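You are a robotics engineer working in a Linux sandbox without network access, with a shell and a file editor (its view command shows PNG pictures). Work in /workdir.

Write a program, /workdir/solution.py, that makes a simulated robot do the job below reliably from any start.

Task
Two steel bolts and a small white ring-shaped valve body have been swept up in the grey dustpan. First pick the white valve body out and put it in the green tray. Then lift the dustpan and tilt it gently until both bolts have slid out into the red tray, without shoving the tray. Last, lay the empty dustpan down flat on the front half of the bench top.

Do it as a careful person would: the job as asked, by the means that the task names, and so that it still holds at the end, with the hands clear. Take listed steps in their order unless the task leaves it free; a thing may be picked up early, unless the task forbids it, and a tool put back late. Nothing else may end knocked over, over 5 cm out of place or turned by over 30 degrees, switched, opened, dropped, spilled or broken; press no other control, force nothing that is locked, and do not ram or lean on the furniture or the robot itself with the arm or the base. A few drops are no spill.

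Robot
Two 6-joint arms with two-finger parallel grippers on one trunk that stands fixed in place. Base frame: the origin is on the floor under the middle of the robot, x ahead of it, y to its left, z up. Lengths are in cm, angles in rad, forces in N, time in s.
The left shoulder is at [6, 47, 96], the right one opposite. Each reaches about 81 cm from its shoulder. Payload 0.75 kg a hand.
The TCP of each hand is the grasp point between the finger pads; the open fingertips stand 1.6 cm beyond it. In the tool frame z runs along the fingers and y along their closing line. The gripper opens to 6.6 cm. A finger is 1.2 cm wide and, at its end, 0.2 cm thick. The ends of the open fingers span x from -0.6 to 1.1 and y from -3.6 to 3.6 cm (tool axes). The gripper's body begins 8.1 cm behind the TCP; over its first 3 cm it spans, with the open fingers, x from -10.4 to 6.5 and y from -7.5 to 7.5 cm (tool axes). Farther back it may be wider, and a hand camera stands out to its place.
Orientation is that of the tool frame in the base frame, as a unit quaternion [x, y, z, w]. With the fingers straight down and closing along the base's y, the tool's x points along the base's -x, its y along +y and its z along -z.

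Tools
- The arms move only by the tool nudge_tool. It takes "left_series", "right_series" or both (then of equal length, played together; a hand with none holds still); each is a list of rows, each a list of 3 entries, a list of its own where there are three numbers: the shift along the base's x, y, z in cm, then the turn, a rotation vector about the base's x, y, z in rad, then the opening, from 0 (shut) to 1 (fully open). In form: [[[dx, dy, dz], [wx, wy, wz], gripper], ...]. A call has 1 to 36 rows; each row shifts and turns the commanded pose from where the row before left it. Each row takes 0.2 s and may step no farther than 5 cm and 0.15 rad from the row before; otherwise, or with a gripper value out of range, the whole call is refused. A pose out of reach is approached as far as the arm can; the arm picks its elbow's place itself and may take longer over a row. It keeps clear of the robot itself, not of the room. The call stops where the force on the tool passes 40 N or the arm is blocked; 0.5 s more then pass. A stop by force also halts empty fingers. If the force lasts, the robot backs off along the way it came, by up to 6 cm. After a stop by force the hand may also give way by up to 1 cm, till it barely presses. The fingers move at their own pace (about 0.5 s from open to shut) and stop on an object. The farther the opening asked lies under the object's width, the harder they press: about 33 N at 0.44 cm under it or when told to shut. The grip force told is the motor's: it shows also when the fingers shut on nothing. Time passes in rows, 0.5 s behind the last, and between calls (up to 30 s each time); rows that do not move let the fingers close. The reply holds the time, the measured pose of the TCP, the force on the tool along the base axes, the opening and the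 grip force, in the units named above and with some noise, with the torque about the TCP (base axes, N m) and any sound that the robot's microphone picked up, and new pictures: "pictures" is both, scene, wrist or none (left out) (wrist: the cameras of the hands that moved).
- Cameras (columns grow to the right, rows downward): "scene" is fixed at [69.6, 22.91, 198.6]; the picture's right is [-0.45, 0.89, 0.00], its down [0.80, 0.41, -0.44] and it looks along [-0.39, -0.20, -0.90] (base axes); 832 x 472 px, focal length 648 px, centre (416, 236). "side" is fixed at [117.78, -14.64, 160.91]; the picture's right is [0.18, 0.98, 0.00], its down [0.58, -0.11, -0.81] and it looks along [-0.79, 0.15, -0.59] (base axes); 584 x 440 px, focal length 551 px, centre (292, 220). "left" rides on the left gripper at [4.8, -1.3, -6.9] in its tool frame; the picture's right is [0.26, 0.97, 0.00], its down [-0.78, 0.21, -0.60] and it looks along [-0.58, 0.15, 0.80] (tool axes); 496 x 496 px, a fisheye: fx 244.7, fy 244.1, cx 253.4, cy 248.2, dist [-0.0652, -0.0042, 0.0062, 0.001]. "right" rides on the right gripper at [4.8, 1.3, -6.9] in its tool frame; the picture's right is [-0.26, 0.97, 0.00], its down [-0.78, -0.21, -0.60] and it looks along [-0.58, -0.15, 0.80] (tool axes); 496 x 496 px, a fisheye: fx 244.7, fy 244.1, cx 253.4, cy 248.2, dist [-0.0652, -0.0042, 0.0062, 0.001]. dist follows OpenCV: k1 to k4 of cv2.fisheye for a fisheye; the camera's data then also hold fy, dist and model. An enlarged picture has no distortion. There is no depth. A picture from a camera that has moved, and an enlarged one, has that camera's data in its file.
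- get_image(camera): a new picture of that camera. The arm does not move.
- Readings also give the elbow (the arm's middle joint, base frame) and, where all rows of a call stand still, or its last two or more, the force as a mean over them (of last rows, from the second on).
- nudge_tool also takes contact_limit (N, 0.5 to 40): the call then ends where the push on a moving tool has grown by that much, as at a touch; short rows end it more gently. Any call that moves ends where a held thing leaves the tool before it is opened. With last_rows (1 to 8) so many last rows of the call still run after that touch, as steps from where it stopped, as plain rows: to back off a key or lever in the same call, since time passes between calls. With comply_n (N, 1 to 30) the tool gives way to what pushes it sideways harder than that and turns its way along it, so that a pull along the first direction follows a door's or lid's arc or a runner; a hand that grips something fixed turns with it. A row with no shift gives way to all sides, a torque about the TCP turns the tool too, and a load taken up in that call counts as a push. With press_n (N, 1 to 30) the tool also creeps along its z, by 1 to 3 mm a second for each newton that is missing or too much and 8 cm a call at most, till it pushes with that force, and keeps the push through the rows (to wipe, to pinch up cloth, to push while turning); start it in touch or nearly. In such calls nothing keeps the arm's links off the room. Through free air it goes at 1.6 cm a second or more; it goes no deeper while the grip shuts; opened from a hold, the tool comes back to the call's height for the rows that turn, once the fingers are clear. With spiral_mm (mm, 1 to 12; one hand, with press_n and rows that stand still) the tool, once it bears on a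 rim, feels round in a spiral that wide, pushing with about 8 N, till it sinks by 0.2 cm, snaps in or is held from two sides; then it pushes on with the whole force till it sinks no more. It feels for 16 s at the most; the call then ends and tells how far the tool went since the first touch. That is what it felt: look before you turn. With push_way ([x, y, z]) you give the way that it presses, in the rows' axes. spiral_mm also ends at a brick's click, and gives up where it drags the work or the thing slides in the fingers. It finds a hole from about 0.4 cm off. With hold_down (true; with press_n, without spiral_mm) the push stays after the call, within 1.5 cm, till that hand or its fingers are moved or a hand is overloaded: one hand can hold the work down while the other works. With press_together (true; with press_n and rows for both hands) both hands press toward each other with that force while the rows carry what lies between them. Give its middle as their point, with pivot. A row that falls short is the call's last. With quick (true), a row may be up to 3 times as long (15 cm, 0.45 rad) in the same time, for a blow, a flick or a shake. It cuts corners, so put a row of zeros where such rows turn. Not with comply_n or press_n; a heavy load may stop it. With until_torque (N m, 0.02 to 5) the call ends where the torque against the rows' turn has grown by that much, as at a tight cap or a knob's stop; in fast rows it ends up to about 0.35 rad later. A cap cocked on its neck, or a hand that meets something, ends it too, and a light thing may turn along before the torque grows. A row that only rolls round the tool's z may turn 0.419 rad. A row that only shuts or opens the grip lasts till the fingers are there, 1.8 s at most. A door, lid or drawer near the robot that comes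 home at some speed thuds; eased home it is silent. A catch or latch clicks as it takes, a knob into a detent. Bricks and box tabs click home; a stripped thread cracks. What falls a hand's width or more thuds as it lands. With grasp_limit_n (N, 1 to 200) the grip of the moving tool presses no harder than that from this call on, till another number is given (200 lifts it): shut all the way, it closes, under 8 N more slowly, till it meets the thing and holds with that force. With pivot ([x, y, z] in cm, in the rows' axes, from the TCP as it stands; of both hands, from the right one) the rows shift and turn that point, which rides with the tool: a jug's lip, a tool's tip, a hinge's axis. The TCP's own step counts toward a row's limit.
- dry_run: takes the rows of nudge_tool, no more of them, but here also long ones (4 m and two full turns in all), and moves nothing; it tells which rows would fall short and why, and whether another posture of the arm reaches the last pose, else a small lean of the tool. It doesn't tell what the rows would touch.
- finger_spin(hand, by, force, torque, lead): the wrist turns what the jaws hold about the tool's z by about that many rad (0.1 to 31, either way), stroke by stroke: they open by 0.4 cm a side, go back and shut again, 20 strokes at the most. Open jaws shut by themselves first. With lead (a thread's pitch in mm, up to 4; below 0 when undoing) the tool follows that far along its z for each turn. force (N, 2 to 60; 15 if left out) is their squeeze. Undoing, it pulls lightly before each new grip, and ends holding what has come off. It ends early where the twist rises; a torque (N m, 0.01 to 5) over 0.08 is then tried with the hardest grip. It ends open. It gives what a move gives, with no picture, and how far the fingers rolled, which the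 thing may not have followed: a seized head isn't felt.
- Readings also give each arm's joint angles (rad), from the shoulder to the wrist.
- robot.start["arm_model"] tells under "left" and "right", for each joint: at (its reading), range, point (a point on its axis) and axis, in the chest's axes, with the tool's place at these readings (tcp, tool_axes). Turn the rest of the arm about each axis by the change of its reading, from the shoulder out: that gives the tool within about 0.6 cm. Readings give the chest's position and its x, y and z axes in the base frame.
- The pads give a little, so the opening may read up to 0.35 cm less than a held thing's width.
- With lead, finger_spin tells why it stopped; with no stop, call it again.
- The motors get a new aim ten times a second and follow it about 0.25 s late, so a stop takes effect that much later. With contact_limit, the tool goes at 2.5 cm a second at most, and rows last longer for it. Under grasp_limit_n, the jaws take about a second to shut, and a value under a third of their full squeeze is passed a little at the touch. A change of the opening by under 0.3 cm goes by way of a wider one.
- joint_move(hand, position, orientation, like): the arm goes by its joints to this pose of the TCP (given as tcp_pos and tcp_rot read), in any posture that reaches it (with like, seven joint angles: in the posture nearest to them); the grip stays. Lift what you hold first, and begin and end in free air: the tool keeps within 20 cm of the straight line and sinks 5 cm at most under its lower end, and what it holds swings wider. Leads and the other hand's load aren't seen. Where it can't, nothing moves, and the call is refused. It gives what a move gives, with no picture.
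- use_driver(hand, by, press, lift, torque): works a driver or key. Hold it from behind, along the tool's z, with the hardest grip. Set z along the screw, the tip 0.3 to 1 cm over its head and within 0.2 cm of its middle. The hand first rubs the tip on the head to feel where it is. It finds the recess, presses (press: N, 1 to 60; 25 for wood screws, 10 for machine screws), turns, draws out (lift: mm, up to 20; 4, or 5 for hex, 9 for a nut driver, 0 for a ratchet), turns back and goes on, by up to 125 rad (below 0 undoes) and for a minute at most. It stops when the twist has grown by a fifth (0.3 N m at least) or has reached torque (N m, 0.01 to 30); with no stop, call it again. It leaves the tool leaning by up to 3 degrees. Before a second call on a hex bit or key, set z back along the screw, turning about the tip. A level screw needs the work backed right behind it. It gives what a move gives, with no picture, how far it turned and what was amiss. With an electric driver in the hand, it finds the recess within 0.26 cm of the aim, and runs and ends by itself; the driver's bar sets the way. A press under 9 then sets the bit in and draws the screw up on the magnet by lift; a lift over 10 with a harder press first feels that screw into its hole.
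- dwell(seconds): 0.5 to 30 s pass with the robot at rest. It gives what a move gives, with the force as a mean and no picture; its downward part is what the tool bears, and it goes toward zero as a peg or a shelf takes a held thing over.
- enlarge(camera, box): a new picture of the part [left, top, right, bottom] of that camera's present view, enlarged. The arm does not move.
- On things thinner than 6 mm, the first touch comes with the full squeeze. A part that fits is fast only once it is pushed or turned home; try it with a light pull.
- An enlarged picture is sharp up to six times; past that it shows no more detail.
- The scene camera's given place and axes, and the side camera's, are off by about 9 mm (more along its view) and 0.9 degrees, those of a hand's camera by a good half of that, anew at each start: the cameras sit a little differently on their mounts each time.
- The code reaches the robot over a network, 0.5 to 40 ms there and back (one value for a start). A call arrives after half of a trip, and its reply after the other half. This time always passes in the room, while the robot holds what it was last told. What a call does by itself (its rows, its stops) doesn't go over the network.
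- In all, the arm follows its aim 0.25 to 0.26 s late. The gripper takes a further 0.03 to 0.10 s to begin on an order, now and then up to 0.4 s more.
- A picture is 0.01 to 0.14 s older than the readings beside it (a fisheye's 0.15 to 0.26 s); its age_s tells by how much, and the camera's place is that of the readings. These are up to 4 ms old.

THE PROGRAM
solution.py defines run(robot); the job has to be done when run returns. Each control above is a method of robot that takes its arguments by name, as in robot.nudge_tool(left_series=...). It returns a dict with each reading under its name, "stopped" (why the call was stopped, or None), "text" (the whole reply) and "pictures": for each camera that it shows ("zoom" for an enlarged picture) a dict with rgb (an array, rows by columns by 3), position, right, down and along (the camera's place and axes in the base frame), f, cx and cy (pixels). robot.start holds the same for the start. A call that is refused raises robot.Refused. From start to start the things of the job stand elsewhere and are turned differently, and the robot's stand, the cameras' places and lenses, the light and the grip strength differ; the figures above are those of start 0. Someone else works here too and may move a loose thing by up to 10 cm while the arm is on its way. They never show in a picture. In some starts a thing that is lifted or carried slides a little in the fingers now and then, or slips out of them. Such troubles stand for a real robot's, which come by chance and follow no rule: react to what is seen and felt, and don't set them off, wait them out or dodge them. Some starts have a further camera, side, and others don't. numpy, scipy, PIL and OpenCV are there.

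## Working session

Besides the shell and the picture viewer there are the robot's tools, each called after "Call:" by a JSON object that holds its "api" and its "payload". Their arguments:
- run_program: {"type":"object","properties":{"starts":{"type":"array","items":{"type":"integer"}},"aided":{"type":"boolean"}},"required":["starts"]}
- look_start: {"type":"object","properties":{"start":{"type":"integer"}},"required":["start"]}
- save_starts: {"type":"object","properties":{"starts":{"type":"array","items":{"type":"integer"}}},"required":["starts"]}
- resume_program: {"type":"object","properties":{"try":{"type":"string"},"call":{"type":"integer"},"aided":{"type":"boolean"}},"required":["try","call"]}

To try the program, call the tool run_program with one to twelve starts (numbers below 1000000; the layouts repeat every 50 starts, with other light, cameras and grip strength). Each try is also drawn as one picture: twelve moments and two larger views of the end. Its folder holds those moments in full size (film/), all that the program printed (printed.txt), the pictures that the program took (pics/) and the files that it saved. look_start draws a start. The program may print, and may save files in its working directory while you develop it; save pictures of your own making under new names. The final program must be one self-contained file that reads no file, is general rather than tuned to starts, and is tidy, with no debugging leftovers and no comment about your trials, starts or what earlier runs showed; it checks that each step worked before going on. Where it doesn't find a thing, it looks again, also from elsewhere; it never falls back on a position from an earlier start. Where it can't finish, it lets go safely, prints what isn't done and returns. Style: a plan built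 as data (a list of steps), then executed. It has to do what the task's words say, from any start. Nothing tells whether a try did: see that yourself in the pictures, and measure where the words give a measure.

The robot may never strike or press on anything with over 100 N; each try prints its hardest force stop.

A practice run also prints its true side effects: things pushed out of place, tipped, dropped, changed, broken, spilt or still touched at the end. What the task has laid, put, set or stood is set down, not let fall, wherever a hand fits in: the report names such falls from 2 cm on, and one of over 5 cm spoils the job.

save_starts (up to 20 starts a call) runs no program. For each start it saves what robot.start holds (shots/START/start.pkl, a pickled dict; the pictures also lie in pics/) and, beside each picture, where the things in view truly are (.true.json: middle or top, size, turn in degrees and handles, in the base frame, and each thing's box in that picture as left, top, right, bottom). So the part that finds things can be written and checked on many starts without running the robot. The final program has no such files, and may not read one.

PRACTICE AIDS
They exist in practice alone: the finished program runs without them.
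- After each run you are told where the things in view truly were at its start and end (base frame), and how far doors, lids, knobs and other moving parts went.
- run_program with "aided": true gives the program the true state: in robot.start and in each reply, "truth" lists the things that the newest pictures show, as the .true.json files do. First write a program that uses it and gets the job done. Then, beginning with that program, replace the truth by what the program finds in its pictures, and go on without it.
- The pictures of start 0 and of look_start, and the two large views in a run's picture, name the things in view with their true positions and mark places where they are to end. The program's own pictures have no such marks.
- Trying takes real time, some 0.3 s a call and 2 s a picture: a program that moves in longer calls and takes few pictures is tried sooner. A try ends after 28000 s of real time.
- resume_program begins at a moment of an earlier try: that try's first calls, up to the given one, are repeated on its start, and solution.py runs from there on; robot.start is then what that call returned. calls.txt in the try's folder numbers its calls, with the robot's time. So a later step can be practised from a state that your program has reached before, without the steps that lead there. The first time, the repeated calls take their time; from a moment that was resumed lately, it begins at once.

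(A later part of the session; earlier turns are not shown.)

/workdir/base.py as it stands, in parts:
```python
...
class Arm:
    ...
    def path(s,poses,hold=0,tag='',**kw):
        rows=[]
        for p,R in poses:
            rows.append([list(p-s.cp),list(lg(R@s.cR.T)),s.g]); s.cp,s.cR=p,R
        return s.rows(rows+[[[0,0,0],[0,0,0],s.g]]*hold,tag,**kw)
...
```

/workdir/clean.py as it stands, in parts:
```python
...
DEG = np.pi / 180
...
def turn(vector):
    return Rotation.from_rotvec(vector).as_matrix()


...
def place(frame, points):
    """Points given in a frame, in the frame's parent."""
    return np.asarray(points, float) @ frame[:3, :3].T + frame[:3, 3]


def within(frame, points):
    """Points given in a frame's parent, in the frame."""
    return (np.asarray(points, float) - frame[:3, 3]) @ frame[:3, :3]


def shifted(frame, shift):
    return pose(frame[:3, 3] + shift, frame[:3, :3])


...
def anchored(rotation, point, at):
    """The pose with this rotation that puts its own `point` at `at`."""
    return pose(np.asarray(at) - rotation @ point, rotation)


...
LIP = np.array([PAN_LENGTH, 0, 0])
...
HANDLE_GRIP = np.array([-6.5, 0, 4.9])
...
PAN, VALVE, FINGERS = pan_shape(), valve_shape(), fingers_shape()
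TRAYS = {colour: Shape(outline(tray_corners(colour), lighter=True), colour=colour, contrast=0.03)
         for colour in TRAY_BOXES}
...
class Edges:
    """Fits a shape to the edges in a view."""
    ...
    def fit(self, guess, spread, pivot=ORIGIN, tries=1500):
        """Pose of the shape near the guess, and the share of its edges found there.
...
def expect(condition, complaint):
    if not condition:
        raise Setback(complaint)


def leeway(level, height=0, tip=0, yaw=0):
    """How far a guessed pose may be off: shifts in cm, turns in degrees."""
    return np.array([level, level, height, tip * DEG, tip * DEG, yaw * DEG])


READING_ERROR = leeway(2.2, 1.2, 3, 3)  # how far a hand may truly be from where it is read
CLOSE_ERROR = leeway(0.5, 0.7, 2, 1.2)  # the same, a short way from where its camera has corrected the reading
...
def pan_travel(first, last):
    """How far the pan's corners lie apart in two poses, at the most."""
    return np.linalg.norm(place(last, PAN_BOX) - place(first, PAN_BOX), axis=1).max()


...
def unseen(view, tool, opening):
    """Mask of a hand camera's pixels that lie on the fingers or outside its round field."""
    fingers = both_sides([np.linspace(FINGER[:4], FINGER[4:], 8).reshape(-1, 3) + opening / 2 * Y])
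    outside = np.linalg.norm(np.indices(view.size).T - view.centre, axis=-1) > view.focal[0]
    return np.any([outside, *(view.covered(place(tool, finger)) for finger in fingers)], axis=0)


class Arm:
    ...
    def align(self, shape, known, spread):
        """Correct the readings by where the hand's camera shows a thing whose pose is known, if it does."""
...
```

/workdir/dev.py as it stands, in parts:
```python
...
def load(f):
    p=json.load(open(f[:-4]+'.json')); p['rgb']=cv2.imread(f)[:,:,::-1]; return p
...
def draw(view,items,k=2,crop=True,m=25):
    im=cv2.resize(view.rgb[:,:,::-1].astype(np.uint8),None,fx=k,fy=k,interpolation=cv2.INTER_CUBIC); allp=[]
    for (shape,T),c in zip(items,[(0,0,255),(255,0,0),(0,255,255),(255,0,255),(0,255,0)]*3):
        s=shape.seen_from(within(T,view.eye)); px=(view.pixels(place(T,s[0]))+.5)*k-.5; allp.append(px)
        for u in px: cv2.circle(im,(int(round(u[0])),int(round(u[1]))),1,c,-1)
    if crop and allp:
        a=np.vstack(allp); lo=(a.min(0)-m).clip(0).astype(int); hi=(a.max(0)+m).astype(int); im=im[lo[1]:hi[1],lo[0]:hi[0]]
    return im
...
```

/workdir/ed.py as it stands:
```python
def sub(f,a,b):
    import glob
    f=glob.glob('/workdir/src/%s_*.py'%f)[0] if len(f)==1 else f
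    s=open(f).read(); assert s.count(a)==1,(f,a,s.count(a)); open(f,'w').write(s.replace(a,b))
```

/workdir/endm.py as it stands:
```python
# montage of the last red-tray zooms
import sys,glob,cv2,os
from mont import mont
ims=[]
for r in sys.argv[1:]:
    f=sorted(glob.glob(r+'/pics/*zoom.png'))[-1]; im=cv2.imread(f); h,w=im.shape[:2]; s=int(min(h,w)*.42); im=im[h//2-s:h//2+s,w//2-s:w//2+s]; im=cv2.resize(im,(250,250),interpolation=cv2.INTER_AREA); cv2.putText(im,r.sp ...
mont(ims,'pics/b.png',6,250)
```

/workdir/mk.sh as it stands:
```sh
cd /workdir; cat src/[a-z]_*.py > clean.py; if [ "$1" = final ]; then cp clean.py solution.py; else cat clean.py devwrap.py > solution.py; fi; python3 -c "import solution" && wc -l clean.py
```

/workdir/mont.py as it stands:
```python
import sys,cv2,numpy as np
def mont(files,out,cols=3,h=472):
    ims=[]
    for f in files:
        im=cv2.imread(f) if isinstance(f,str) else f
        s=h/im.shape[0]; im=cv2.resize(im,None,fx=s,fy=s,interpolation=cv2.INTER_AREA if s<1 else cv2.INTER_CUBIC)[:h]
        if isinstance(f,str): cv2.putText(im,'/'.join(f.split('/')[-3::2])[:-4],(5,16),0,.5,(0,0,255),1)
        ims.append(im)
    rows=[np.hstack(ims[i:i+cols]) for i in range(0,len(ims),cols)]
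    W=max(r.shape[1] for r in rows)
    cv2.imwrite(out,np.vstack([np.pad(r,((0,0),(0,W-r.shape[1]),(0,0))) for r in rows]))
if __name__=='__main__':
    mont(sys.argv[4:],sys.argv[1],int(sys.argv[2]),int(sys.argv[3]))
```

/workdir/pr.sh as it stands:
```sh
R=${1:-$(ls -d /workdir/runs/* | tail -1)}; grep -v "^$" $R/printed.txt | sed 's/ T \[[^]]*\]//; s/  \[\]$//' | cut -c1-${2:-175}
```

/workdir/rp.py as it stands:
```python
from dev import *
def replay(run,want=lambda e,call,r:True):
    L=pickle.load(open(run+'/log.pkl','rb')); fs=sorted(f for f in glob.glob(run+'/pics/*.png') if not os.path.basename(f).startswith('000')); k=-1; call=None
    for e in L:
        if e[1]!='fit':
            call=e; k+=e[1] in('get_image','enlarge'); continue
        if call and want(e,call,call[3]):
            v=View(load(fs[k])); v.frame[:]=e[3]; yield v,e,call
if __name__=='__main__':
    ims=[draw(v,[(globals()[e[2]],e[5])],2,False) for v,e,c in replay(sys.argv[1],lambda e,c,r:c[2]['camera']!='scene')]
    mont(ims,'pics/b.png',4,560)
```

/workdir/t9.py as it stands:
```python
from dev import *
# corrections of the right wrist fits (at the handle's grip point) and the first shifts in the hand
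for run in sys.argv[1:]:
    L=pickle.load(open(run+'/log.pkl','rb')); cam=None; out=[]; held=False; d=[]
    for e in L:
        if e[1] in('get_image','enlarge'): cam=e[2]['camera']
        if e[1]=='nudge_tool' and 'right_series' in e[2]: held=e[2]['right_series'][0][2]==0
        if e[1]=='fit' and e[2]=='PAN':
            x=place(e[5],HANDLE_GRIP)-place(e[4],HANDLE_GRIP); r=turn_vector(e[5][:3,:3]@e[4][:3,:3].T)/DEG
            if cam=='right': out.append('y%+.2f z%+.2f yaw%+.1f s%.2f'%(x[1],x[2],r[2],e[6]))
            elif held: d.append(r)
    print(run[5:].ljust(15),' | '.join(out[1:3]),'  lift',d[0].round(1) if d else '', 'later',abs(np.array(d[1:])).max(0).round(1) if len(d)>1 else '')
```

View /workdir/pics/b.png

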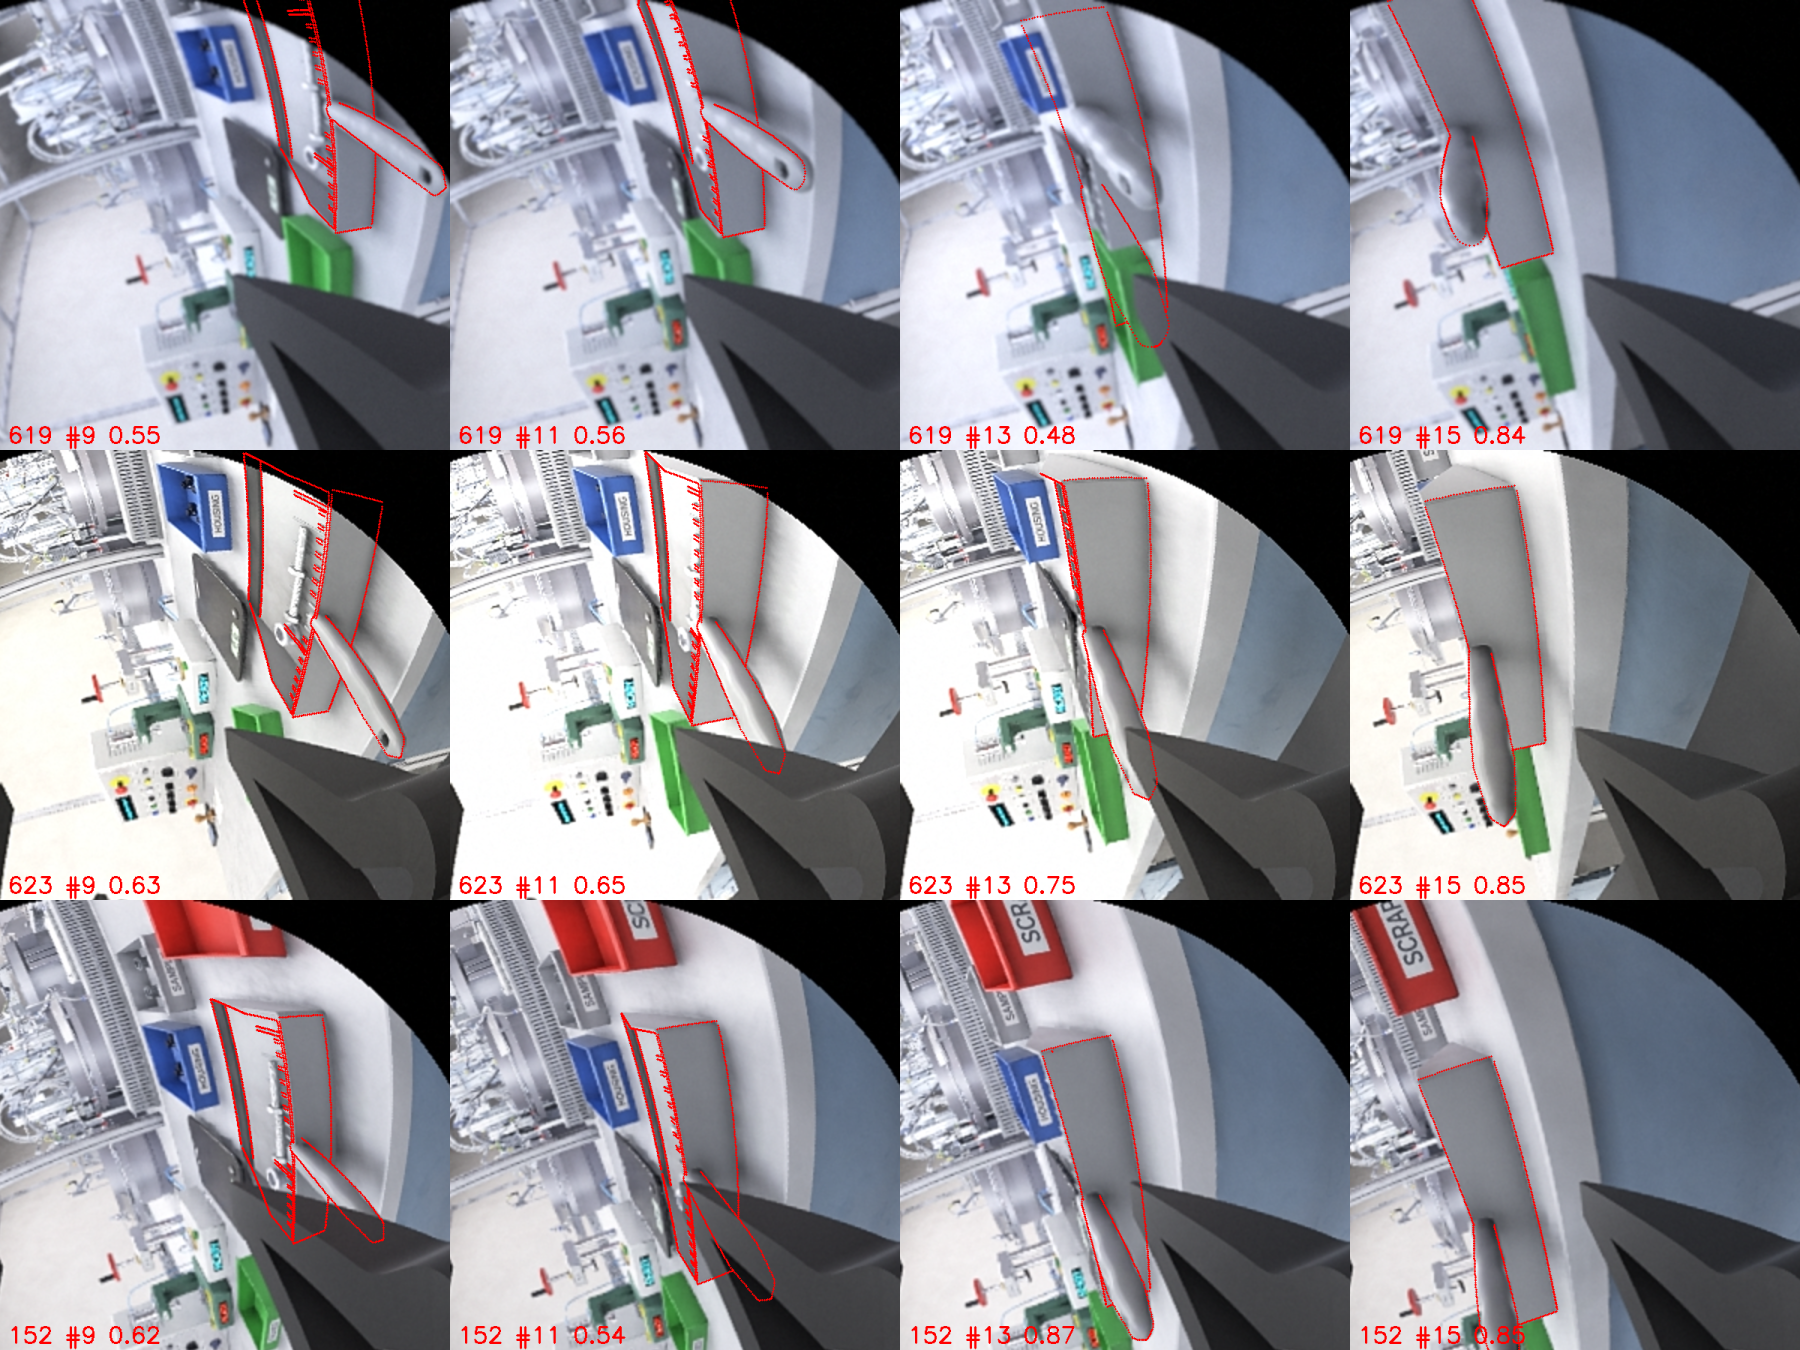

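```bash
cd /workdir && cat > t25.py <<'E'
from rp import *
import multiprocessing as mp
cv2.setNumThreads(1)
if not os.path.exists('far.pkl'):
    D=[];seen=set()
    for run in sorted(glob.glob('runs/02[0178]*')+glob.glob('runs/019*'))[::-1]:
        st=int(run.split('start')[1])
        if st in seen: continue
        seen.add(st)
        l=list(replay(run,lambda e,c,r:c[2]['camera']=='right' and e[2]=='PAN'))
        v,e,c=l[-1 if '028' in run else 0]
        L=pickle.load(open(run+'/log.pkl','rb')); fing=[x for x in L if x[1]=='fit' and x[2]=='FINGERS'][1]
        tool=v.frame@np.linalg.inv(fing[3])@fing[5]
        v.hidden=unseen(v,tool,6.6); v.rgb=v.rgb.astype(np.uint8)
        D.append((st,v,e[4],e[5]))
    pickle.dump(D,open('far.pkl','wb'))
D=pickle.load(open('far.pkl','rb'))
def one(d):
    st,v,g,ref=d; v.rgb=v.rgb.astype(np.float32); v.eye=v.frame[:3,3]
    E=Edges(v,PAN); ref,s0=E.fit(ref,CLOSE_ERROR,within(ref,v.eye))
    rng=np.random.default_rng(st); out=[]
    for k in range(3):
        gg=g if k==0 else anchored(turn(rng.normal(size=3)*(2,2,3.5)*DEG)@ref[:3,:3],within(ref,v.eye),v.eye+turn(rng.uniform(0,7)*Z)@(rng.uniform(4,8.5),0,rng.normal()*.5))
        t=time.process_time(); T,s=FIT(E,gg,v); out.append((st,k,np.linalg.norm(place(T,HANDLE_GRIP)-place(ref,HANDLE_GRIP)),s,s0,time.process_time()-t))
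    return out
def A(E,g,v): return E.fit(g,READING_ERROR,within(g,v.eye),tries=12000)
def B(E,g,v): return E.fit(g,leeway(3.2,1,3,4),within(g,v.eye),tries=12000)
def C(E,g,v):
    for _ in range(2): g,s=E.fit(g,leeway(3.2,1,3,4),within(g,v.eye),tries=12000)
    return g,s
def F(E,g,v): return E.fit(g,leeway(3.2,0.7,2.5,3.5),within(g,v.eye),tries=30000)
def G(E,g,v):
    for _ in range(2): g,s=E.fit(g,leeway(3.2,0.7,2.5,3.5),within(g,v.eye),tries=12000)
    return g,s
for n in sys.argv[1:]:
    FIT=globals()[n]
    with mp.Pool(2) as p: R=np.array(sum(p.map(one,D),[]))
    bad=R[:,2]>1.5
    print(n,len(R),'bad',bad.sum(),'real bad',(bad&(R[:,1]==0)).sum(),'bad shares',np.sort(R[bad,3]),'err',R[bad,2][np.argsort(R[bad,3])],'good shares',np.sort(R[~bad,3])[:8],'ref min',R[:,4].min(),'t',R[:,5].mean())
E
OMP_NUM_THREADS=1 OPENBLAS_NUM_THREADS=1 timeout 570 python3 t25.py A B G
```

```text
A 123 bad 5 real bad 1 bad shares [0.44 0.51 0.54 0.66 0.71] err [9.63 7.83 5.44 5.04 7.21] good shares [0.72 0.73 0.74 0.74 0.75 0.75 0.76 0.76] ref min 0.7264957264957265 t 1.628083540292683
B 123 bad 1 real bad 0 bad shares [0.81] err [21.16] good shares [0.73 0.73 0.74 0.74 0.75 0.75 0.76 0.76] ref min 0.7264957264957265 t 1.4086459178130077
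G 123 bad 0 real bad 0 bad shares [] err [] good shares [0.73 0.74 0.74 0.74 0.74 0.75 0.76 0.77] ref min 0.7264957264957265 t 3.0099892475528462
```

```bash
cd /workdir && sed -i 's/^for n in sys.argv\[1:\]:/def H(E,g,v): return E.fit(g,leeway(3.2,0.7,2.5,3.5),within(g,v.eye),tries=16000)\nfor n in sys.argv[1:]:/; s/for k in range(3):/for k in range(8):/' t25.py; OMP_NUM_THREADS=1 OPENBLAS_NUM_THREADS=1 timeout 570 python3 t25.py H; python3 - <<'E'
import sys; sys.argv=['x']
from rp import *
l=list(replay('runs/027_start619',lambda e,c,r:e[2]=='GREEN'))+list(replay('runs/027_start637',lambda e,c,r:e[2]=='GREEN'))
mont([draw(v,[(TRAYS['green'],e[5])],2,False) for v,e,c in l],'pics/b.png',3,600)
E
```

```text
H 328 bad 0 real bad 0 bad shares [] err [] good shares [0.69 0.73 0.73 0.74 0.75 0.75 0.75 0.75] ref min 0.7264957264957265 t 2.18891738217378
```

View /workdir/pics/b.png

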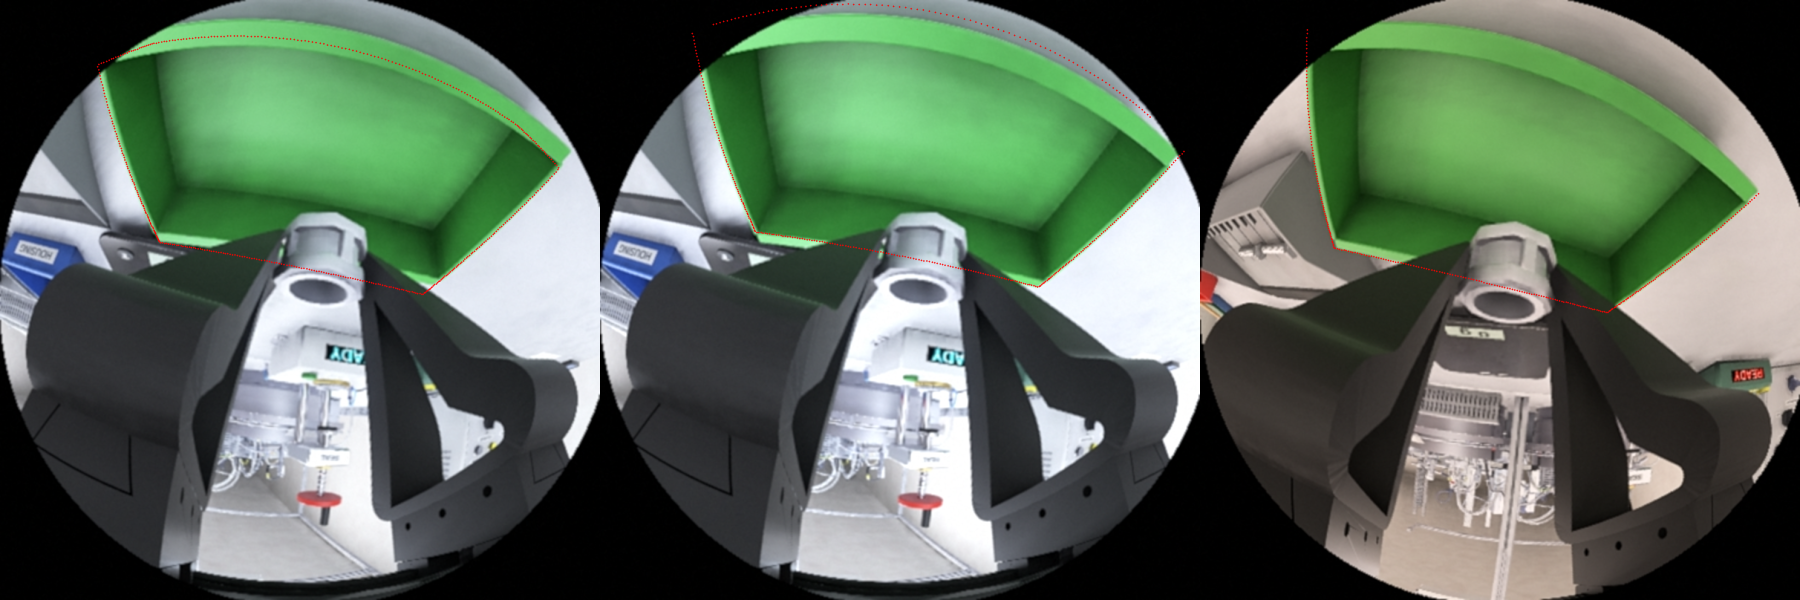

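```bash
cd /workdir && python3 - <<'E'
import pickle,glob,os,numpy as np,collections
S=collections.defaultdict(list)
for run in sorted(glob.glob('runs/02[1-7]*')):
    if not os.path.exists(run+'/log.pkl'): continue
    for e in pickle.load(open(run+'/log.pkl','rb')):
        if e[1]!='fit': cam=e[2].get('camera'); continue
        if e[2]!='FINGERS': S[cam,e[2]].append((round(float(e[6]),2),run[5:].replace('_start',':')))
for k,v in S.items(): print(k,len(v),sorted(x for x in v if not (k[0]=='right' and x[1]=='027:619'))[:9])
E
```

```text
('scene', 'PAN') 870 [(0.62, '027:612'), (0.74, '023:62'), (0.75, '022:62'), (0.77, '021:206'), (0.78, '021:465'), (0.78, '022:55'), (0.78, '023:53'), (0.78, '023:55'), (0.78, '023:55')]
('scene', 'VALVE') 139 [(0.22, '022:55'), (0.23, '022:53'), (0.24, '023:55'), (0.25, '022:55'), (0.27, '022:53'), (0.27, '022:55'), (0.27, '022:55'), (0.27, '022:55'), (0.28, '022:54')]
('left', 'PAN') 52 [(0.57, '025:66'), (0.59, '025:53'), (0.59, '025:66'), (0.6, '025:53'), (0.64, '025:53'), (0.68, '022:59'), (0.69, '025:53'), (0.7, '022:59'), (0.71, '022:59')]
('left', 'VALVE') 136 [(0.13, '022:59'), (0.13, '022:59'), (0.13, '022:59'), (0.14, '022:59'), (0.14, '022:59'), (0.15, '022:59'), (0.15, '022:59'), (0.16, '022:59'), (0.17, '022:59')]
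('left', 'GREEN') 34 [(0.45, '027:619'), (0.53, '027:619'), (0.8, '027:637'), (0.81, '027:620'), (0.82, '025:53'), (0.84, '027:621'), (0.86, '021:27'), (0.87, '021:32'), (0.87, '021:360')]
('right', 'PAN') 87 [(0.55, '025:68'), (0.56, '025:68'), (0.61, '021:206'), (0.65, '021:27'), (0.65, '025:68'), (0.68, '021:308'), (0.68, '021:465'), (0.71, '021:206'), (0.72, '021:411')]
('right', 'VALVE') 8 [(0.42, '022:54'), (0.46, '022:55'), (0.5, '022:55'), (0.54, '022:54'), (0.54, '022:54'), (0.58, '022:54'), (0.58, '022:55'), (0.62, '022:55')]
('right', 'RED') 2 [(0.94, '023:54'), (0.96, '025:57')]
```

```bash
cd /workdir && python3 - <<'E'
from ed import sub
sub('d','READING_ERROR = leeway(2.2, 1.2, 3, 3)  # how far a hand may truly be from where it is read','READING_ERROR = leeway(3.2, 0.7, 2.5, 3.5)  # how far the reading of a hand and the scene camera may disagree')
sub('e','def align(self, shape, known, spread):','def align(self, shape, known, spread, least_share=0.5):')
sub('e','''within(known, view.eye), tries=12000)
        if share > 0.5:''','''within(known, view.eye), tries=16000)
        if share > least_share:''')
sub('e','        return share > 0.5\n','        return share > least_share\n')
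sub('g','leeway(1.2, 0.7, 1.5, 1.5))','leeway(1.2, 0.7, 1.5, 1.5), least_share=0.35)')
sub('g','expect(arm.align(PAN, self.pan, READING_ERROR), "the dustpan','expect(arm.align(PAN, self.pan, READING_ERROR, least_share=0.65), "the dustpan')
E
sh pr.sh runs/027_start612 130 | grep -B3 -A3 "share 0.62"; for r in runs/0{19,20,21,27,28}*; do grep -a "fit PAN" $r/printed.txt | head -1 | awk '{print $NF}'; done | sort | head -8 | tr '\n' ' '
```

```text
  #1 t3 joint l  -> [ 23.42  60.23 116.6 ] F [10.  7. 12.] w 6.59 
  #2 t5 joint r  -> [ 23.39 -60.09 116.58] F [10. -6. 11.] w 6.59 
  #3 get_image scene 
     fit PAN [40.02 -0.17 88.  ][0.8 0.  0. ] d [ 2.02 -0.17  0.  ] [0.  0.  0.8] share 0.62
  #4 enlarge scene 
     fit PAN [39.78 -0.35 86.18][0.3 0.3 0.9] d [-0.23 -0.18 -1.82] [ 0.9  0.3 -0.6] share 0.93
  #5 get_image scene 
0.62 0.67 0.73 0.74 0.76 0.77 0.77 0.80 
```

```bash
cd /workdir && cat > t26.py <<'E'
from rp import *
import multiprocessing as mp
cv2.setNumThreads(1)
def one(run):
    g=replay(run,lambda e,c,r:e[2]=='PAN'); (v,e,c),(v2,e2,c2)=next(g),next(g)
    out=[int(run.split('start')[1]),e[6],e2[5][2,3]-88]
    for dz in (0,2.5*np.sign(e2[5][2,3]-88)):
        v.frame[2,3]+=dz; v2.frame[2,3]+=dz
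        T,s=Edges(v,PAN).fit(e[4],[10,14,1.2,0,0,.25],LIP/2,tries=20000)
        T2,s2=Edges(v2,PAN).fit(T,leeway(1.5,1.5,3,2),LIP/2,tries=4000)
        out+=[s,pan_travel(T,shifted(e2[5],dz*Z)),s2]
    return out
runs=list({r.split('start')[1]:r for r in sorted(glob.glob('runs/02[017]*')+glob.glob('runs/019*'))}.values())
with mp.Pool(2) as p: R=np.array(p.map(one,runs))
print(R[np.argsort(R[:,6])[:6]]); print(R.min(0),R.max(0))
E
OMP_NUM_THREADS=1 OPENBLAS_NUM_THREADS=1 python3 t26.py
```

```text
[[465.     0.81  -0.32   0.78   0.27   0.93   0.79   0.25   0.93]
 [ 35.     0.77  -0.63   0.81   0.36   0.93   0.81   0.2    0.93]
 [ 29.     0.74  -0.29   0.83   0.29   0.93   0.82   0.46   0.93]
 [623.     0.84   0.84   0.84   0.38   0.91   0.83   0.64   0.91]
 [360.     0.8   -0.33   0.83   0.32   0.94   0.84   0.23   0.94]
 [354.     0.85  -0.08   0.84   0.55   0.93   0.84   0.8    0.93]]
[25.    0.62 -1.99  0.78  0.13  0.91  0.79  0.09  0.91] [500026.        0.96      1.45      0.96      0.73      0.95      0.96      0.86      0.95]
```

```bash
cd /workdir && python3 - <<'E'
from ed import sub
sub('d','np.array([10, 14, 0, 0, 0, 0.25])','np.array([10, 14, 1.2, 0, 0, 0.25])')
E
sh mk.sh; ls -d runs/0{19,20,21,27}* | sed 's/.*start//' | awk '{c[$1%50]++}END{for(i=0;i<40;i++) if(!c[i]) printf "%d ",i}'
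```

```text
1165 clean.py
5 16 18 
```

Call:
{"api": "run_program", "payload": {"starts": [619,623,1023,1103,705,713,717,718,754,766]}}

```text
start 619: the program ran to its end; ended at 225 s after 97 calls; force stops 0; side effects: none; picture: runs/029_start619/film.png
truly, at the start (base frame, cm): valve body middle [52.7, 2.0, 89.5], turned -90.0 degrees; passed tray middle [51.1, 20.4, 90.0], turned 102.0 degrees; dustpan middle [48.9, -6.0, 91.2], turned 0.0 degrees; scrap tray middle [50.2, -43.5, 90.2], turned -115.0 degrees; bolt middle [52.7, -3.0, 89.2], turned -90.0 degrees; bolt middle [52.7, -9.0, 89.2], turned -90.0 degrees; bench top top [60.0, 10.0, 88.0], turned -90.0 degrees
truly, at the end (base frame, cm): valve body middle [50.8, 20.0, 89.4], turned -10.0 degrees; passed tray middle [51.1, 20.4, 90.0], turned 102.0 degrees; dustpan middle [47.9, -7.7, 91.2], turned 0.0 degrees; scrap tray middle [50.4, -43.6, 90.2], turned -115.0 degrees; bolt middle [56.9, -42.6, 88.9], turned -59.0 degrees; bolt middle [56.2, -46.8, 89.6], turned 56.0 degrees; bench top top [60.0, 10.0, 88.0], turned -90.0 degrees
truly, parts that move: kitchen scale tare button slides from 0 (shut) to 2 (open) mm: -0 at the start, -0 to -0 on the way, -0 at the end; seal test button slides from 0 (shut) to 4 (open) mm: -0 at the start, -0 to -0 on the way, -0 at the end; sealing pad slides from 0 (shut) to 4 (open) mm: -0 at the start, -0 to -0 on the way, -0 at the end; pressure plate slides from 0 (shut) to 52 (open) mm: 0 at the start, 0 to 0 on the way, 0 at the end; sealing screw turns from 0 (shut) to 1980 (open) degrees: 0 at the start, 0 to 0 on the way, 0 at the end

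start 623: the program ran to its end; ended at 210 s after 86 calls; force stops 0; side effects: none; picture: runs/029_start623/film.png
truly, at the start (base frame, cm): valve body middle [37.7, -3.0, 89.5], turned -90.0 degrees; passed tray middle [36.5, 21.9, 90.0], turned 133.0 degrees; dustpan middle [33.9, -11.0, 91.2], turned 0.0 degrees; scrap tray middle [34.7, -53.9, 90.2], turned 119.0 degrees; bolt middle [37.7, -8.0, 89.2], turned -90.0 degrees; bolt middle [37.7, -14.0, 89.2], turned -90.0 degrees; bench top top [45.0, 5.0, 88.0], turned -90.0 degrees; right press button middle [66.2, 48.4, 94.5], slid to -0.0 (shut 0.0, open 0.4); valve body middle [60.5, -31.0, 89.5], turned -73.0 degrees; sealing screw middle [71.7, 33.0, 113.8], turned to 0.0 degrees (shut 0.0, open 1980.0); press ram middle [72.0, 55.0, 104.5], slid to -0.0 (shut 0.0, open 6.0)
truly, at the end (base frame, cm): valve body middle [36.8, 21.8, 89.4], turned -138.0 degrees; passed tray middle [36.5, 21.9, 90.0], turned 133.0 degrees; dustpan middle [33.1, -13.4, 91.2], turned 0.0 degrees; scrap tray middle [34.1, -54.1, 90.2], turned 118.0 degrees; bolt middle [33.1, -58.3, 88.8], turned 117.0 degrees; bolt middle [30.9, -56.8, 88.8], turned 108.0 degrees; bench top top [45.0, 5.0, 88.0], turned -90.0 degrees; sponge middle [57.0, -58.0, 89.6]; nail brush middle [57.0, -67.0, 89.7], turned 5.0 degrees
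truly, parts that move: right press button slides from 0 (shut) to 4 (open) mm: -0 at the start, -0 to -0 on the way, -0 at the end; sealing screw turns from 0 (shut) to 1980 (open) degrees: 0 at the start, 0 to 0 on the way, 0 at the end; press ram slides from 0 (shut) to 60 (open) mm: -0 at the start, -0 to -0 on the way, -0 at the end; kitchen scale tare button slides from 0 (shut) to 2 (open) mm: -0 at the start, -0 to -0 on the way, -0 at the end; seal test button slides from 0 (shut) to 4 (open) mm: -0 at the start, -0 to -0 on the way, -0 at the end; pressure plate slides from 0 (shut) to 52 (open) mm: 0 at the start, 0 to 0 on the way, 0 at the end

start 1023: the program ran to its end; ended at 208 s after 86 calls; force stops 0; side effects: none; picture: runs/029_start1023/film.png
truly, at the start (base frame, cm): valve body middle [37.7, -3.0, 89.5], turned -90.0 degrees; passed tray middle [36.5, 21.9, 90.0], turned 133.0 degrees; dustpan middle [33.9, -11.0, 91.2], turned 0.0 degrees; scrap tray middle [34.7, -53.9, 90.2], turned 118.0 degrees; bolt middle [37.7, -8.0, 89.2], turned -90.0 degrees; bolt middle [37.7, -14.0, 89.2], turned -90.0 degrees; bench top top [45.0, 5.0, 88.0], turned -90.0 degrees; right press button middle [66.2, 48.4, 94.5], slid to -0.0 (shut 0.0, open 0.4); sealing screw middle [71.7, 33.0, 113.8], turned to 0.0 degrees (shut 0.0, open 1980.0); valve body middle [60.5, -31.0, 89.5], turned -73.0 degrees; press ram middle [72.0, 55.0, 104.5], slid to -0.0 (shut 0.0, open 6.0)
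truly, at the end (base frame, cm): valve body middle [36.7, 21.8, 89.4], turned -140.0 degrees; passed tray middle [36.5, 21.9, 90.0], turned 133.0 degrees; dustpan middle [33.0, -13.3, 91.2], turned 0.0 degrees; scrap tray middle [34.7, -53.9, 90.2], turned 119.0 degrees; bolt middle [32.4, -57.4, 88.9], turned 111.0 degrees; bolt middle [27.9, -55.3, 89.2], turned -84.0 degrees; bench top top [45.0, 5.0, 88.0], turned -90.0 degrees; sponge middle [57.0, -58.0, 89.6]; nail brush middle [57.0, -67.0, 89.7], turned 5.0 degrees
truly, parts that move: right press button slides from 0 (shut) to 4 (open) mm: -0 at the start, -0 to -0 on the way, -0 at the end; sealing screw turns from 0 (shut) to 1980 (open) degrees: 0 at the start, 0 to 0 on the way, 0 at the end; press ram slides from 0 (shut) to 60 (open) mm: -0 at the start, -0 to -0 on the way, -0 at the end; kitchen scale tare button slides from 0 (shut) to 2 (open) mm: -0 at the start, -0 to -0 on the way, -0 at the end; seal test button slides from 0 (shut) to 4 (open) mm: -0 at the start, -0 to -0 on the way, -0 at the end

start 1103: the program ran to its end; ended at 203 s after 89 calls; force stops 0; side effects: none; picture: runs/029_start1103/film.png
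truly, at the start (base frame, cm): valve body middle [47.7, 7.0, 89.5], turned -90.0 degrees; passed tray middle [44.3, 25.9, 90.0], turned -15.0 degrees; dustpan middle [43.9, -1.0, 91.2], turned 0.0 degrees; scrap tray middle [40.4, -39.1, 90.2], turned -163.0 degrees; bolt middle [47.7, 2.0, 89.2], turned -90.0 degrees; bolt middle [47.7, -4.0, 89.2], turned -90.0 degrees; bench top top [55.0, 15.0, 88.0], turned -90.0 degrees
truly, at the end (base frame, cm): valve body middle [44.5, 26.1, 89.4], turned -111.0 degrees; passed tray middle [44.3, 25.9, 90.0], turned -15.0 degrees; dustpan middle [43.1, -3.3, 91.2], turned 0.0 degrees; scrap tray middle [40.4, -39.3, 90.2], turned -164.0 degrees; bolt middle [38.6, -41.1, 88.9], turned -63.0 degrees; bolt middle [43.4, -44.0, 89.2], turned -156.0 degrees; bench top top [55.0, 15.0, 88.0], turned -90.0 degrees
truly, parts that move: kitchen scale tare button slides from 0 (shut) to 2 (open) mm: -0 at the start, -0 to -0 on the way, -0 at the end; seal test button slides from 0 (shut) to 4 (open) mm: -0 at the start, -0 to -0 on the way, -0 at the end

start 705: the program ran to its end; ended at 211 s after 90 calls; force stops 0; side effects: none; picture: runs/029_start705/film.png
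truly, at the start (base frame, cm): valve body middle [47.7, 7.0, 89.5], turned -90.0 degrees; passed tray middle [42.5, 39.4, 90.0], turned -90.0 degrees; dustpan middle [43.9, -1.0, 91.2], turned 0.0 degrees; scrap tray middle [44.6, -37.9, 90.2], turned 157.0 degrees; bolt middle [47.7, 2.0, 89.2], turned -90.0 degrees; bolt middle [47.7, -4.0, 89.2], turned -90.0 degrees; bench top top [55.0, 15.0, 88.0], turned -90.0 degrees
truly, at the end (base frame, cm): valve body middle [42.5, 39.4, 89.4], turned -19.0 degrees; passed tray middle [42.5, 39.4, 90.0], turned -90.0 degrees; dustpan middle [43.1, -3.0, 91.2], turned 0.0 degrees; scrap tray middle [44.7, -38.1, 90.2], turned 156.0 degrees; bolt middle [49.7, -39.0, 89.1], turned -103.0 degrees; bolt middle [44.7, -43.5, 88.9], turned -175.0 degrees; bench top top [55.0, 15.0, 88.0], turned -90.0 degrees
truly, parts that move: kitchen scale tare button slides from 0 (shut) to 2 (open) mm: -0 at the start, -0 to -0 on the way, -0 at the end; seal test button slides from 0 (shut) to 4 (open) mm: -0 at the start, -0 to -0 on the way, -0 at the end; sealing pad slides from 0 (shut) to 4 (open) mm: -0 at the start, -0 to -0 on the way, -0 at the end; pressure plate slides from 0 (shut) to 52 (open) mm: 0 at the start, 0 to 0 on the way, 0 at the end; sealing screw turns from 0 (shut) to 1980 (open) degrees: 0 at the start, 0 to 0 on the way, 0 at the end

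start 713: the program ran to its end; ended at 200 s after 86 calls; force stops 0; side effects: none; picture: runs/029_start713/film.png
truly, at the start (base frame, cm): valve body middle [52.7, 7.0, 89.5], turned -90.0 degrees; passed tray middle [45.3, 34.7, 90.0], turned 101.0 degrees; dustpan middle [48.9, -1.0, 91.2], turned 0.0 degrees; scrap tray middle [51.2, -45.5, 90.2], turned -70.0 degrees; bolt middle [52.7, 2.0, 89.2], turned -90.0 degrees; bolt middle [52.7, -4.0, 89.2], turned -90.0 degrees; bench top top [60.0, 15.0, 88.0], turned -90.0 degrees
truly, at the end (base frame, cm): valve body middle [45.0, 34.7, 89.4], turned 0.0 degrees; passed tray middle [45.3, 34.7, 90.0], turned 101.0 degrees; dustpan middle [48.0, -2.8, 91.2], turned 0.0 degrees; scrap tray middle [51.2, -45.6, 90.2], turned -70.0 degrees; bolt middle [54.3, -49.7, 88.9], turned -153.0 degrees; bolt middle [47.3, -47.5, 89.2], turned -90.0 degrees; bench top top [60.0, 15.0, 88.0], turned -90.0 degrees
truly, parts that move: kitchen scale tare button slides from 0 (shut) to 2 (open) mm: -0 at the start, -0 to -0 on the way, -0 at the end; seal test button slides from 0 (shut) to 4 (open) mm: -0 at the start, -0 to -0 on the way, -0 at the end; sealing pad slides from 0 (shut) to 4 (open) mm: -0 at the start, -0 to -0 on the way, -0 at the end; pressure plate slides from 0 (shut) to 52 (open) mm: 0 at the start, 0 to 0 on the way, 0 at the end; sealing screw turns from 0 (shut) to 1980 (open) degrees: 0 at the start, 0 to 0 on the way, 0 at the end

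start 717: the program ran to its end; ended at 207 s after 92 calls; force stops 0; side effects: none; picture: runs/029_start717/film.png
truly, at the start (base frame, cm): valve body middle [52.7, 2.0, 89.5], turned -90.0 degrees; passed tray middle [52.8, 35.1, 90.0], turned 146.0 degrees; dustpan middle [48.9, -6.0, 91.2], turned 0.0 degrees; scrap tray middle [47.4, -42.7, 90.2], turned 116.0 degrees; bolt middle [52.7, -3.0, 89.2], turned -90.0 degrees; bolt middle [52.7, -9.0, 89.2], turned -90.0 degrees; bench top top [60.0, 10.0, 88.0], turned -90.0 degrees
truly, at the end (base frame, cm): valve body middle [52.7, 35.0, 89.4], turned -140.0 degrees; passed tray middle [52.8, 35.1, 90.0], turned 146.0 degrees; dustpan middle [48.0, -8.0, 91.2], turned 0.0 degrees; scrap tray middle [47.4, -42.8, 90.2], turned 116.0 degrees; bolt middle [49.8, -44.2, 88.9], turned -157.0 degrees; bolt middle [46.7, -46.9, 88.9], turned -83.0 degrees; bench top top [60.0, 10.0, 88.0], turned -90.0 degrees
truly, parts that move: kitchen scale tare button slides from 0 (shut) to 2 (open) mm: -0 at the start, -0 to -0 on the way, -0 at the end; seal test button slides from 0 (shut) to 4 (open) mm: -0 at the start, -0 to -0 on the way, -0 at the end

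start 718: the program ran to its end; ended at 202 s after 87 calls; force stops 0; side effects: none; picture: runs/029_start718/film.png
truly, at the start (base frame, cm): valve body middle [47.7, 2.0, 89.5], turned -90.0 degrees; passed tray middle [46.1, 21.0, 90.0], turned 9.0 degrees; dustpan middle [43.9, -6.0, 91.2], turned 0.0 degrees; scrap tray middle [42.4, -41.9, 90.2], turned 111.0 degrees; bolt middle [47.7, -3.0, 89.2], turned -90.0 degrees; bolt middle [47.7, -9.0, 89.2], turned -90.0 degrees; bench top top [55.0, 10.0, 88.0], turned -90.0 degrees
truly, at the end (base frame, cm): valve body middle [46.1, 21.0, 89.4], turned -90.0 degrees; passed tray middle [46.1, 21.0, 90.0], turned 9.0 degrees; dustpan middle [43.1, -7.8, 91.2], turned 0.0 degrees; scrap tray middle [42.3, -42.0, 90.2], turned 111.0 degrees; bolt middle [44.7, -44.6, 88.8], turned 155.0 degrees; bolt middle [39.1, -46.4, 89.2], turned 172.0 degrees; bench top top [55.0, 10.0, 88.0], turned -90.0 degrees
truly, parts that move: kitchen scale tare button slides from 0 (shut) to 2 (open) mm: -0 at the start, -0 to -0 on the way, -0 at the end; seal test button slides from 0 (shut) to 4 (open) mm: -0 at the start, -0 to -0 on the way, -0 at the end; sealing pad slides from 0 (shut) to 4 (open) mm: -0 at the start, -0 to -0 on the way, -0 at the end; pressure plate slides from 0 (shut) to 52 (open) mm: 0 at the start, 0 to 0 on the way, 0 at the end

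start 754: the program ran to its end; ended at 198 s after 84 calls; force stops 0; side effects: none; picture: runs/029_start754/film.png
truly, at the start (base frame, cm): valve body middle [52.7, 2.0, 89.5], turned -90.0 degrees; passed tray middle [50.3, 22.4, 90.0], turned 78.0 degrees; dustpan middle [48.9, -6.0, 91.2], turned 0.0 degrees; scrap tray middle [55.8, -31.5, 90.2], turned 54.0 degrees; bolt middle [52.7, -3.0, 89.2], turned -90.0 degrees; bolt middle [52.7, -9.0, 89.2], turned -90.0 degrees; bench top top [60.0, 10.0, 88.0], turned -90.0 degrees
truly, at the end (base frame, cm): valve body middle [50.1, 22.4, 89.4], turned -28.0 degrees; passed tray middle [50.3, 22.4, 90.0], turned 78.0 degrees; dustpan middle [47.9, -6.5, 91.2], turned 0.0 degrees; scrap tray middle [56.2, -32.1, 90.2], turned 52.0 degrees; bolt middle [62.9, -33.5, 89.2], turned -136.0 degrees; bolt middle [58.5, -38.3, 88.8], turned -80.0 degrees; bench top top [60.0, 10.0, 88.0], turned -90.0 degrees
truly, parts that move: kitchen scale tare button slides from 0 (shut) to 2 (open) mm: -0 at the start, -0 to -0 on the way, -0 at the end; seal test button slides from 0 (shut) to 4 (open) mm: -0 at the start, -0 to -0 on the way, -0 at the end

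start 766: the program ran to its end; ended at 217 s after 96 calls; force stops 0; side effects: none; picture: runs/029_start766/film.png
truly, at the start (base frame, cm): valve body middle [47.7, 17.0, 89.5], turned -90.0 degrees; passed tray middle [49.7, 34.9, 90.0], turned -84.0 degrees; dustpan middle [43.9, 9.0, 91.2], turned 0.0 degrees; scrap tray middle [45.5, -36.1, 90.2], turned -101.0 degrees; bolt middle [47.7, 12.0, 89.2], turned -90.0 degrees; bolt middle [47.7, 6.0, 89.2], turned -90.0 degrees; bench top top [55.0, 25.0, 88.0], turned -90.0 degrees
truly, at the end (base frame, cm): valve body middle [49.6, 35.2, 89.4], turned -29.0 degrees; passed tray middle [49.7, 34.9, 90.0], turned -84.0 degrees; dustpan middle [43.1, 7.0, 91.2], turned 0.0 degrees; scrap tray middle [45.5, -36.3, 90.2], turned -102.0 degrees; bolt middle [49.3, -32.5, 89.2], turned -25.0 degrees; bolt middle [48.0, -39.5, 89.1], turned 115.0 degrees; bench top top [55.0, 25.0, 88.0], turned -90.0 degrees
truly, parts that move: kitchen scale tare button slides from 0 (shut) to 2 (open) mm: -0 at the start, -0 to -0 on the way, -0 at the end; sealing pad slides from 0 (shut) to 4 (open) mm: -0 at the start, -0 to -0 on the way, -0 at the end; pressure plate slides from 0 (shut) to 52 (open) mm: 0 at the start, 0 to 0 on the way, 0 at the end; sealing screw turns from 0 (shut) to 1980 (open) degrees: 0 at the start, 0 to 0 on the way, 0 at the end
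```

```bash
cd /workdir && python3 sm.py runs/029*; python3 t9.py runs/029*; python3 endm.py runs/029*; for r in runs/029*; do echo -n "$r "; grep -a "^  #\|^==" $r/printed.txt | awk '/^==/{if(n)printf "%s:%d ",substr(name,1,6),n; name=$2;n=0;next}{n++}END{print ""}'; done
```

```text
029_start1023 Lpan 0.84 valve 0.92 green 0.81 Rpan 0.80 zoom 0.88 missz -0.7/1.2 F24 tray [1.0, 1.0, 2.0] skew ['30'] ['cpu 68']
029_start1103 Lpan 0.82 valve 0.95 green 0.79 Rpan 0.78 zoom 0.90 missz -0.7/1.3 F28 tray [1.0, 1.0, 2.0] skew ['12'] ['cpu 72']
029_start619 Lpan 0.87 valve 0.84 green 0.55 Rpan 0.72 zoom 0.89 missz -0.6/1.3 F28 tray [1.0, 1.0, 2.0] skew ['12'] ['cpu 85']
029_start623 Lpan 0.85 valve 0.92 green 0.90 Rpan 0.81 zoom 0.82 missz -0.6/1.3 F24 tray [1.0, 1.0, 2.0] skew ['30'] ['cpu 69']
029_start705 Lpan 0.90 valve 0.93 green 0.89 Rpan 0.80 zoom 0.85 missz -0.9/1.5 F27 tray [1.0, 1.0, 2.0] skew ['12'] ['cpu 74']
029_start713 Lpan 0.83 valve 0.91 green 0.88 Rpan 0.89 zoom 0.87 missz -1.1/2.0 F27 tray [1.0, 1.0, 2.0] skew ['12'] ['cpu 70']
029_start717 Lpan 0.80 valve 0.85 green 0.84 Rpan 0.87 zoom 0.85 missz -0.8/0.8 F31 tray [1.0, 1.0, 2.0] skew ['12'] ['cpu 71']
029_start718 Lpan 0.79 valve 0.86 green 0.86 Rpan 0.77 zoom 0.86 missz -1.1/0.9 F28 tray [1.0, 1.0, 2.0] skew ['12'] ['cpu 73']
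029_start754 Lpan 0.80 valve 0.89 green 0.91 Rpan 0.83 zoom 0.83 missz -0.9/1.4 F27 tray [1.0, 1.0, 2.0] skew ['12'] ['cpu 69']
029_start766 Lpan 0.85 valve 0.95 green 0.95 Rpan 0.77 zoom 0.82 missz -1.0/1.5 F31 tray [1.0, 1.0, 2.0] skew ['12'] ['cpu 72']
029_start1023   y-0.25 z-0.02 yaw+0.4 s0.80   lift [-1.3  2.5  2. ] later [0.3 0.7 0.4]
029_start1103   y-0.12 z-0.10 yaw-0.1 s0.78   lift [ 0.1 -0.5  0.1] later [0.5 0.8 0.6]
029_start619    y-0.34 z-0.41 yaw+0.0 s0.77 | y-1.00 z+0.07 yaw+1.3 s0.80   lift [ 0.4 -1.1 -0.7] later [0.8 4.5 2.6]
029_start623    y+0.08 z-0.05 yaw-0.1 s0.81   lift [ 0.3  1.  -0.1] later [1.3 0.7 0.3]
029_start705    y+0.06 z-0.03 yaw-0.1 s0.84   lift [-0.   0.1 -0.2] later [0.5 0.8 0.7]
029_start713    y+0.02 z+0.01 yaw-0.1 s0.89   lift [-0.  -0.6  0.3] later [0.5 0.8 1.7]
029_start717    y+0.11 z-0.04 yaw-0.2 s0.87   lift [-0.3  0.4  0.8] later [1.1 2.3 0.5]
029_start718    y+0.23 z-0.06 yaw-0.3 s0.77   lift [-0.7  3.   1.2] later [0.2 0.6 1.9]
029_start754    y+0.18 z-0.06 yaw-0.4 s0.84   lift [-0.6  4.2  0.9] later [0.3 0.9 0.8]
029_start766    y+0.04 z-0.10 yaw-0.3 s0.87   lift [-0.9  1.8  1.5] later [0.8 2.2 1. ]
runs/029_start1023 survey:6 pick_v:12 set_va:5 releas:4 check_:1 take_p:16 pour_b:21 lay_pa:12 releas:5 survey:2 check_:1 
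runs/029_start1103 survey:6 pick_v:16 set_va:5 releas:4 check_:1 take_p:17 pour_b:19 lay_pa:12 releas:5 survey:2 check_:1 
runs/029_start619 survey:6 pick_v:12 set_va:5 releas:4 check_:1 take_p:20 pour_b:28 lay_pa:12 releas:5 survey:2 check_:1 
runs/029_start623 survey:6 pick_v:12 set_va:5 releas:4 check_:1 take_p:16 pour_b:20 lay_pa:13 releas:5 survey:2 check_:1 
runs/029_start705 survey:6 pick_v:15 set_va:5 releas:4 check_:1 take_p:17 pour_b:20 lay_pa:13 releas:5 survey:2 check_:1 
runs/029_start713 survey:6 pick_v:12 set_va:5 releas:4 check_:1 take_p:17 pour_b:20 lay_pa:12 releas:5 survey:2 check_:1 
runs/029_start717 survey:6 pick_v:12 set_va:5 releas:4 check_:1 take_p:17 pour_b:26 lay_pa:12 releas:5 survey:2 check_:1 
runs/029_start718 survey:6 pick_v:12 set_va:5 releas:4 check_:1 take_p:17 pour_b:21 lay_pa:12 releas:5 survey:2 check_:1 
runs/029_start754 survey:6 pick_v:12 set_va:5 releas:4 check_:1 take_p:17 pour_b:19 lay_pa:11 releas:5 survey:2 check_:1 
runs/029_start766 survey:6 pick_v:12 set_va:5 releas:4 check_:1 take_p:17 pour_b:27 lay_pa:15 releas:5 survey:2 check_:1 
```

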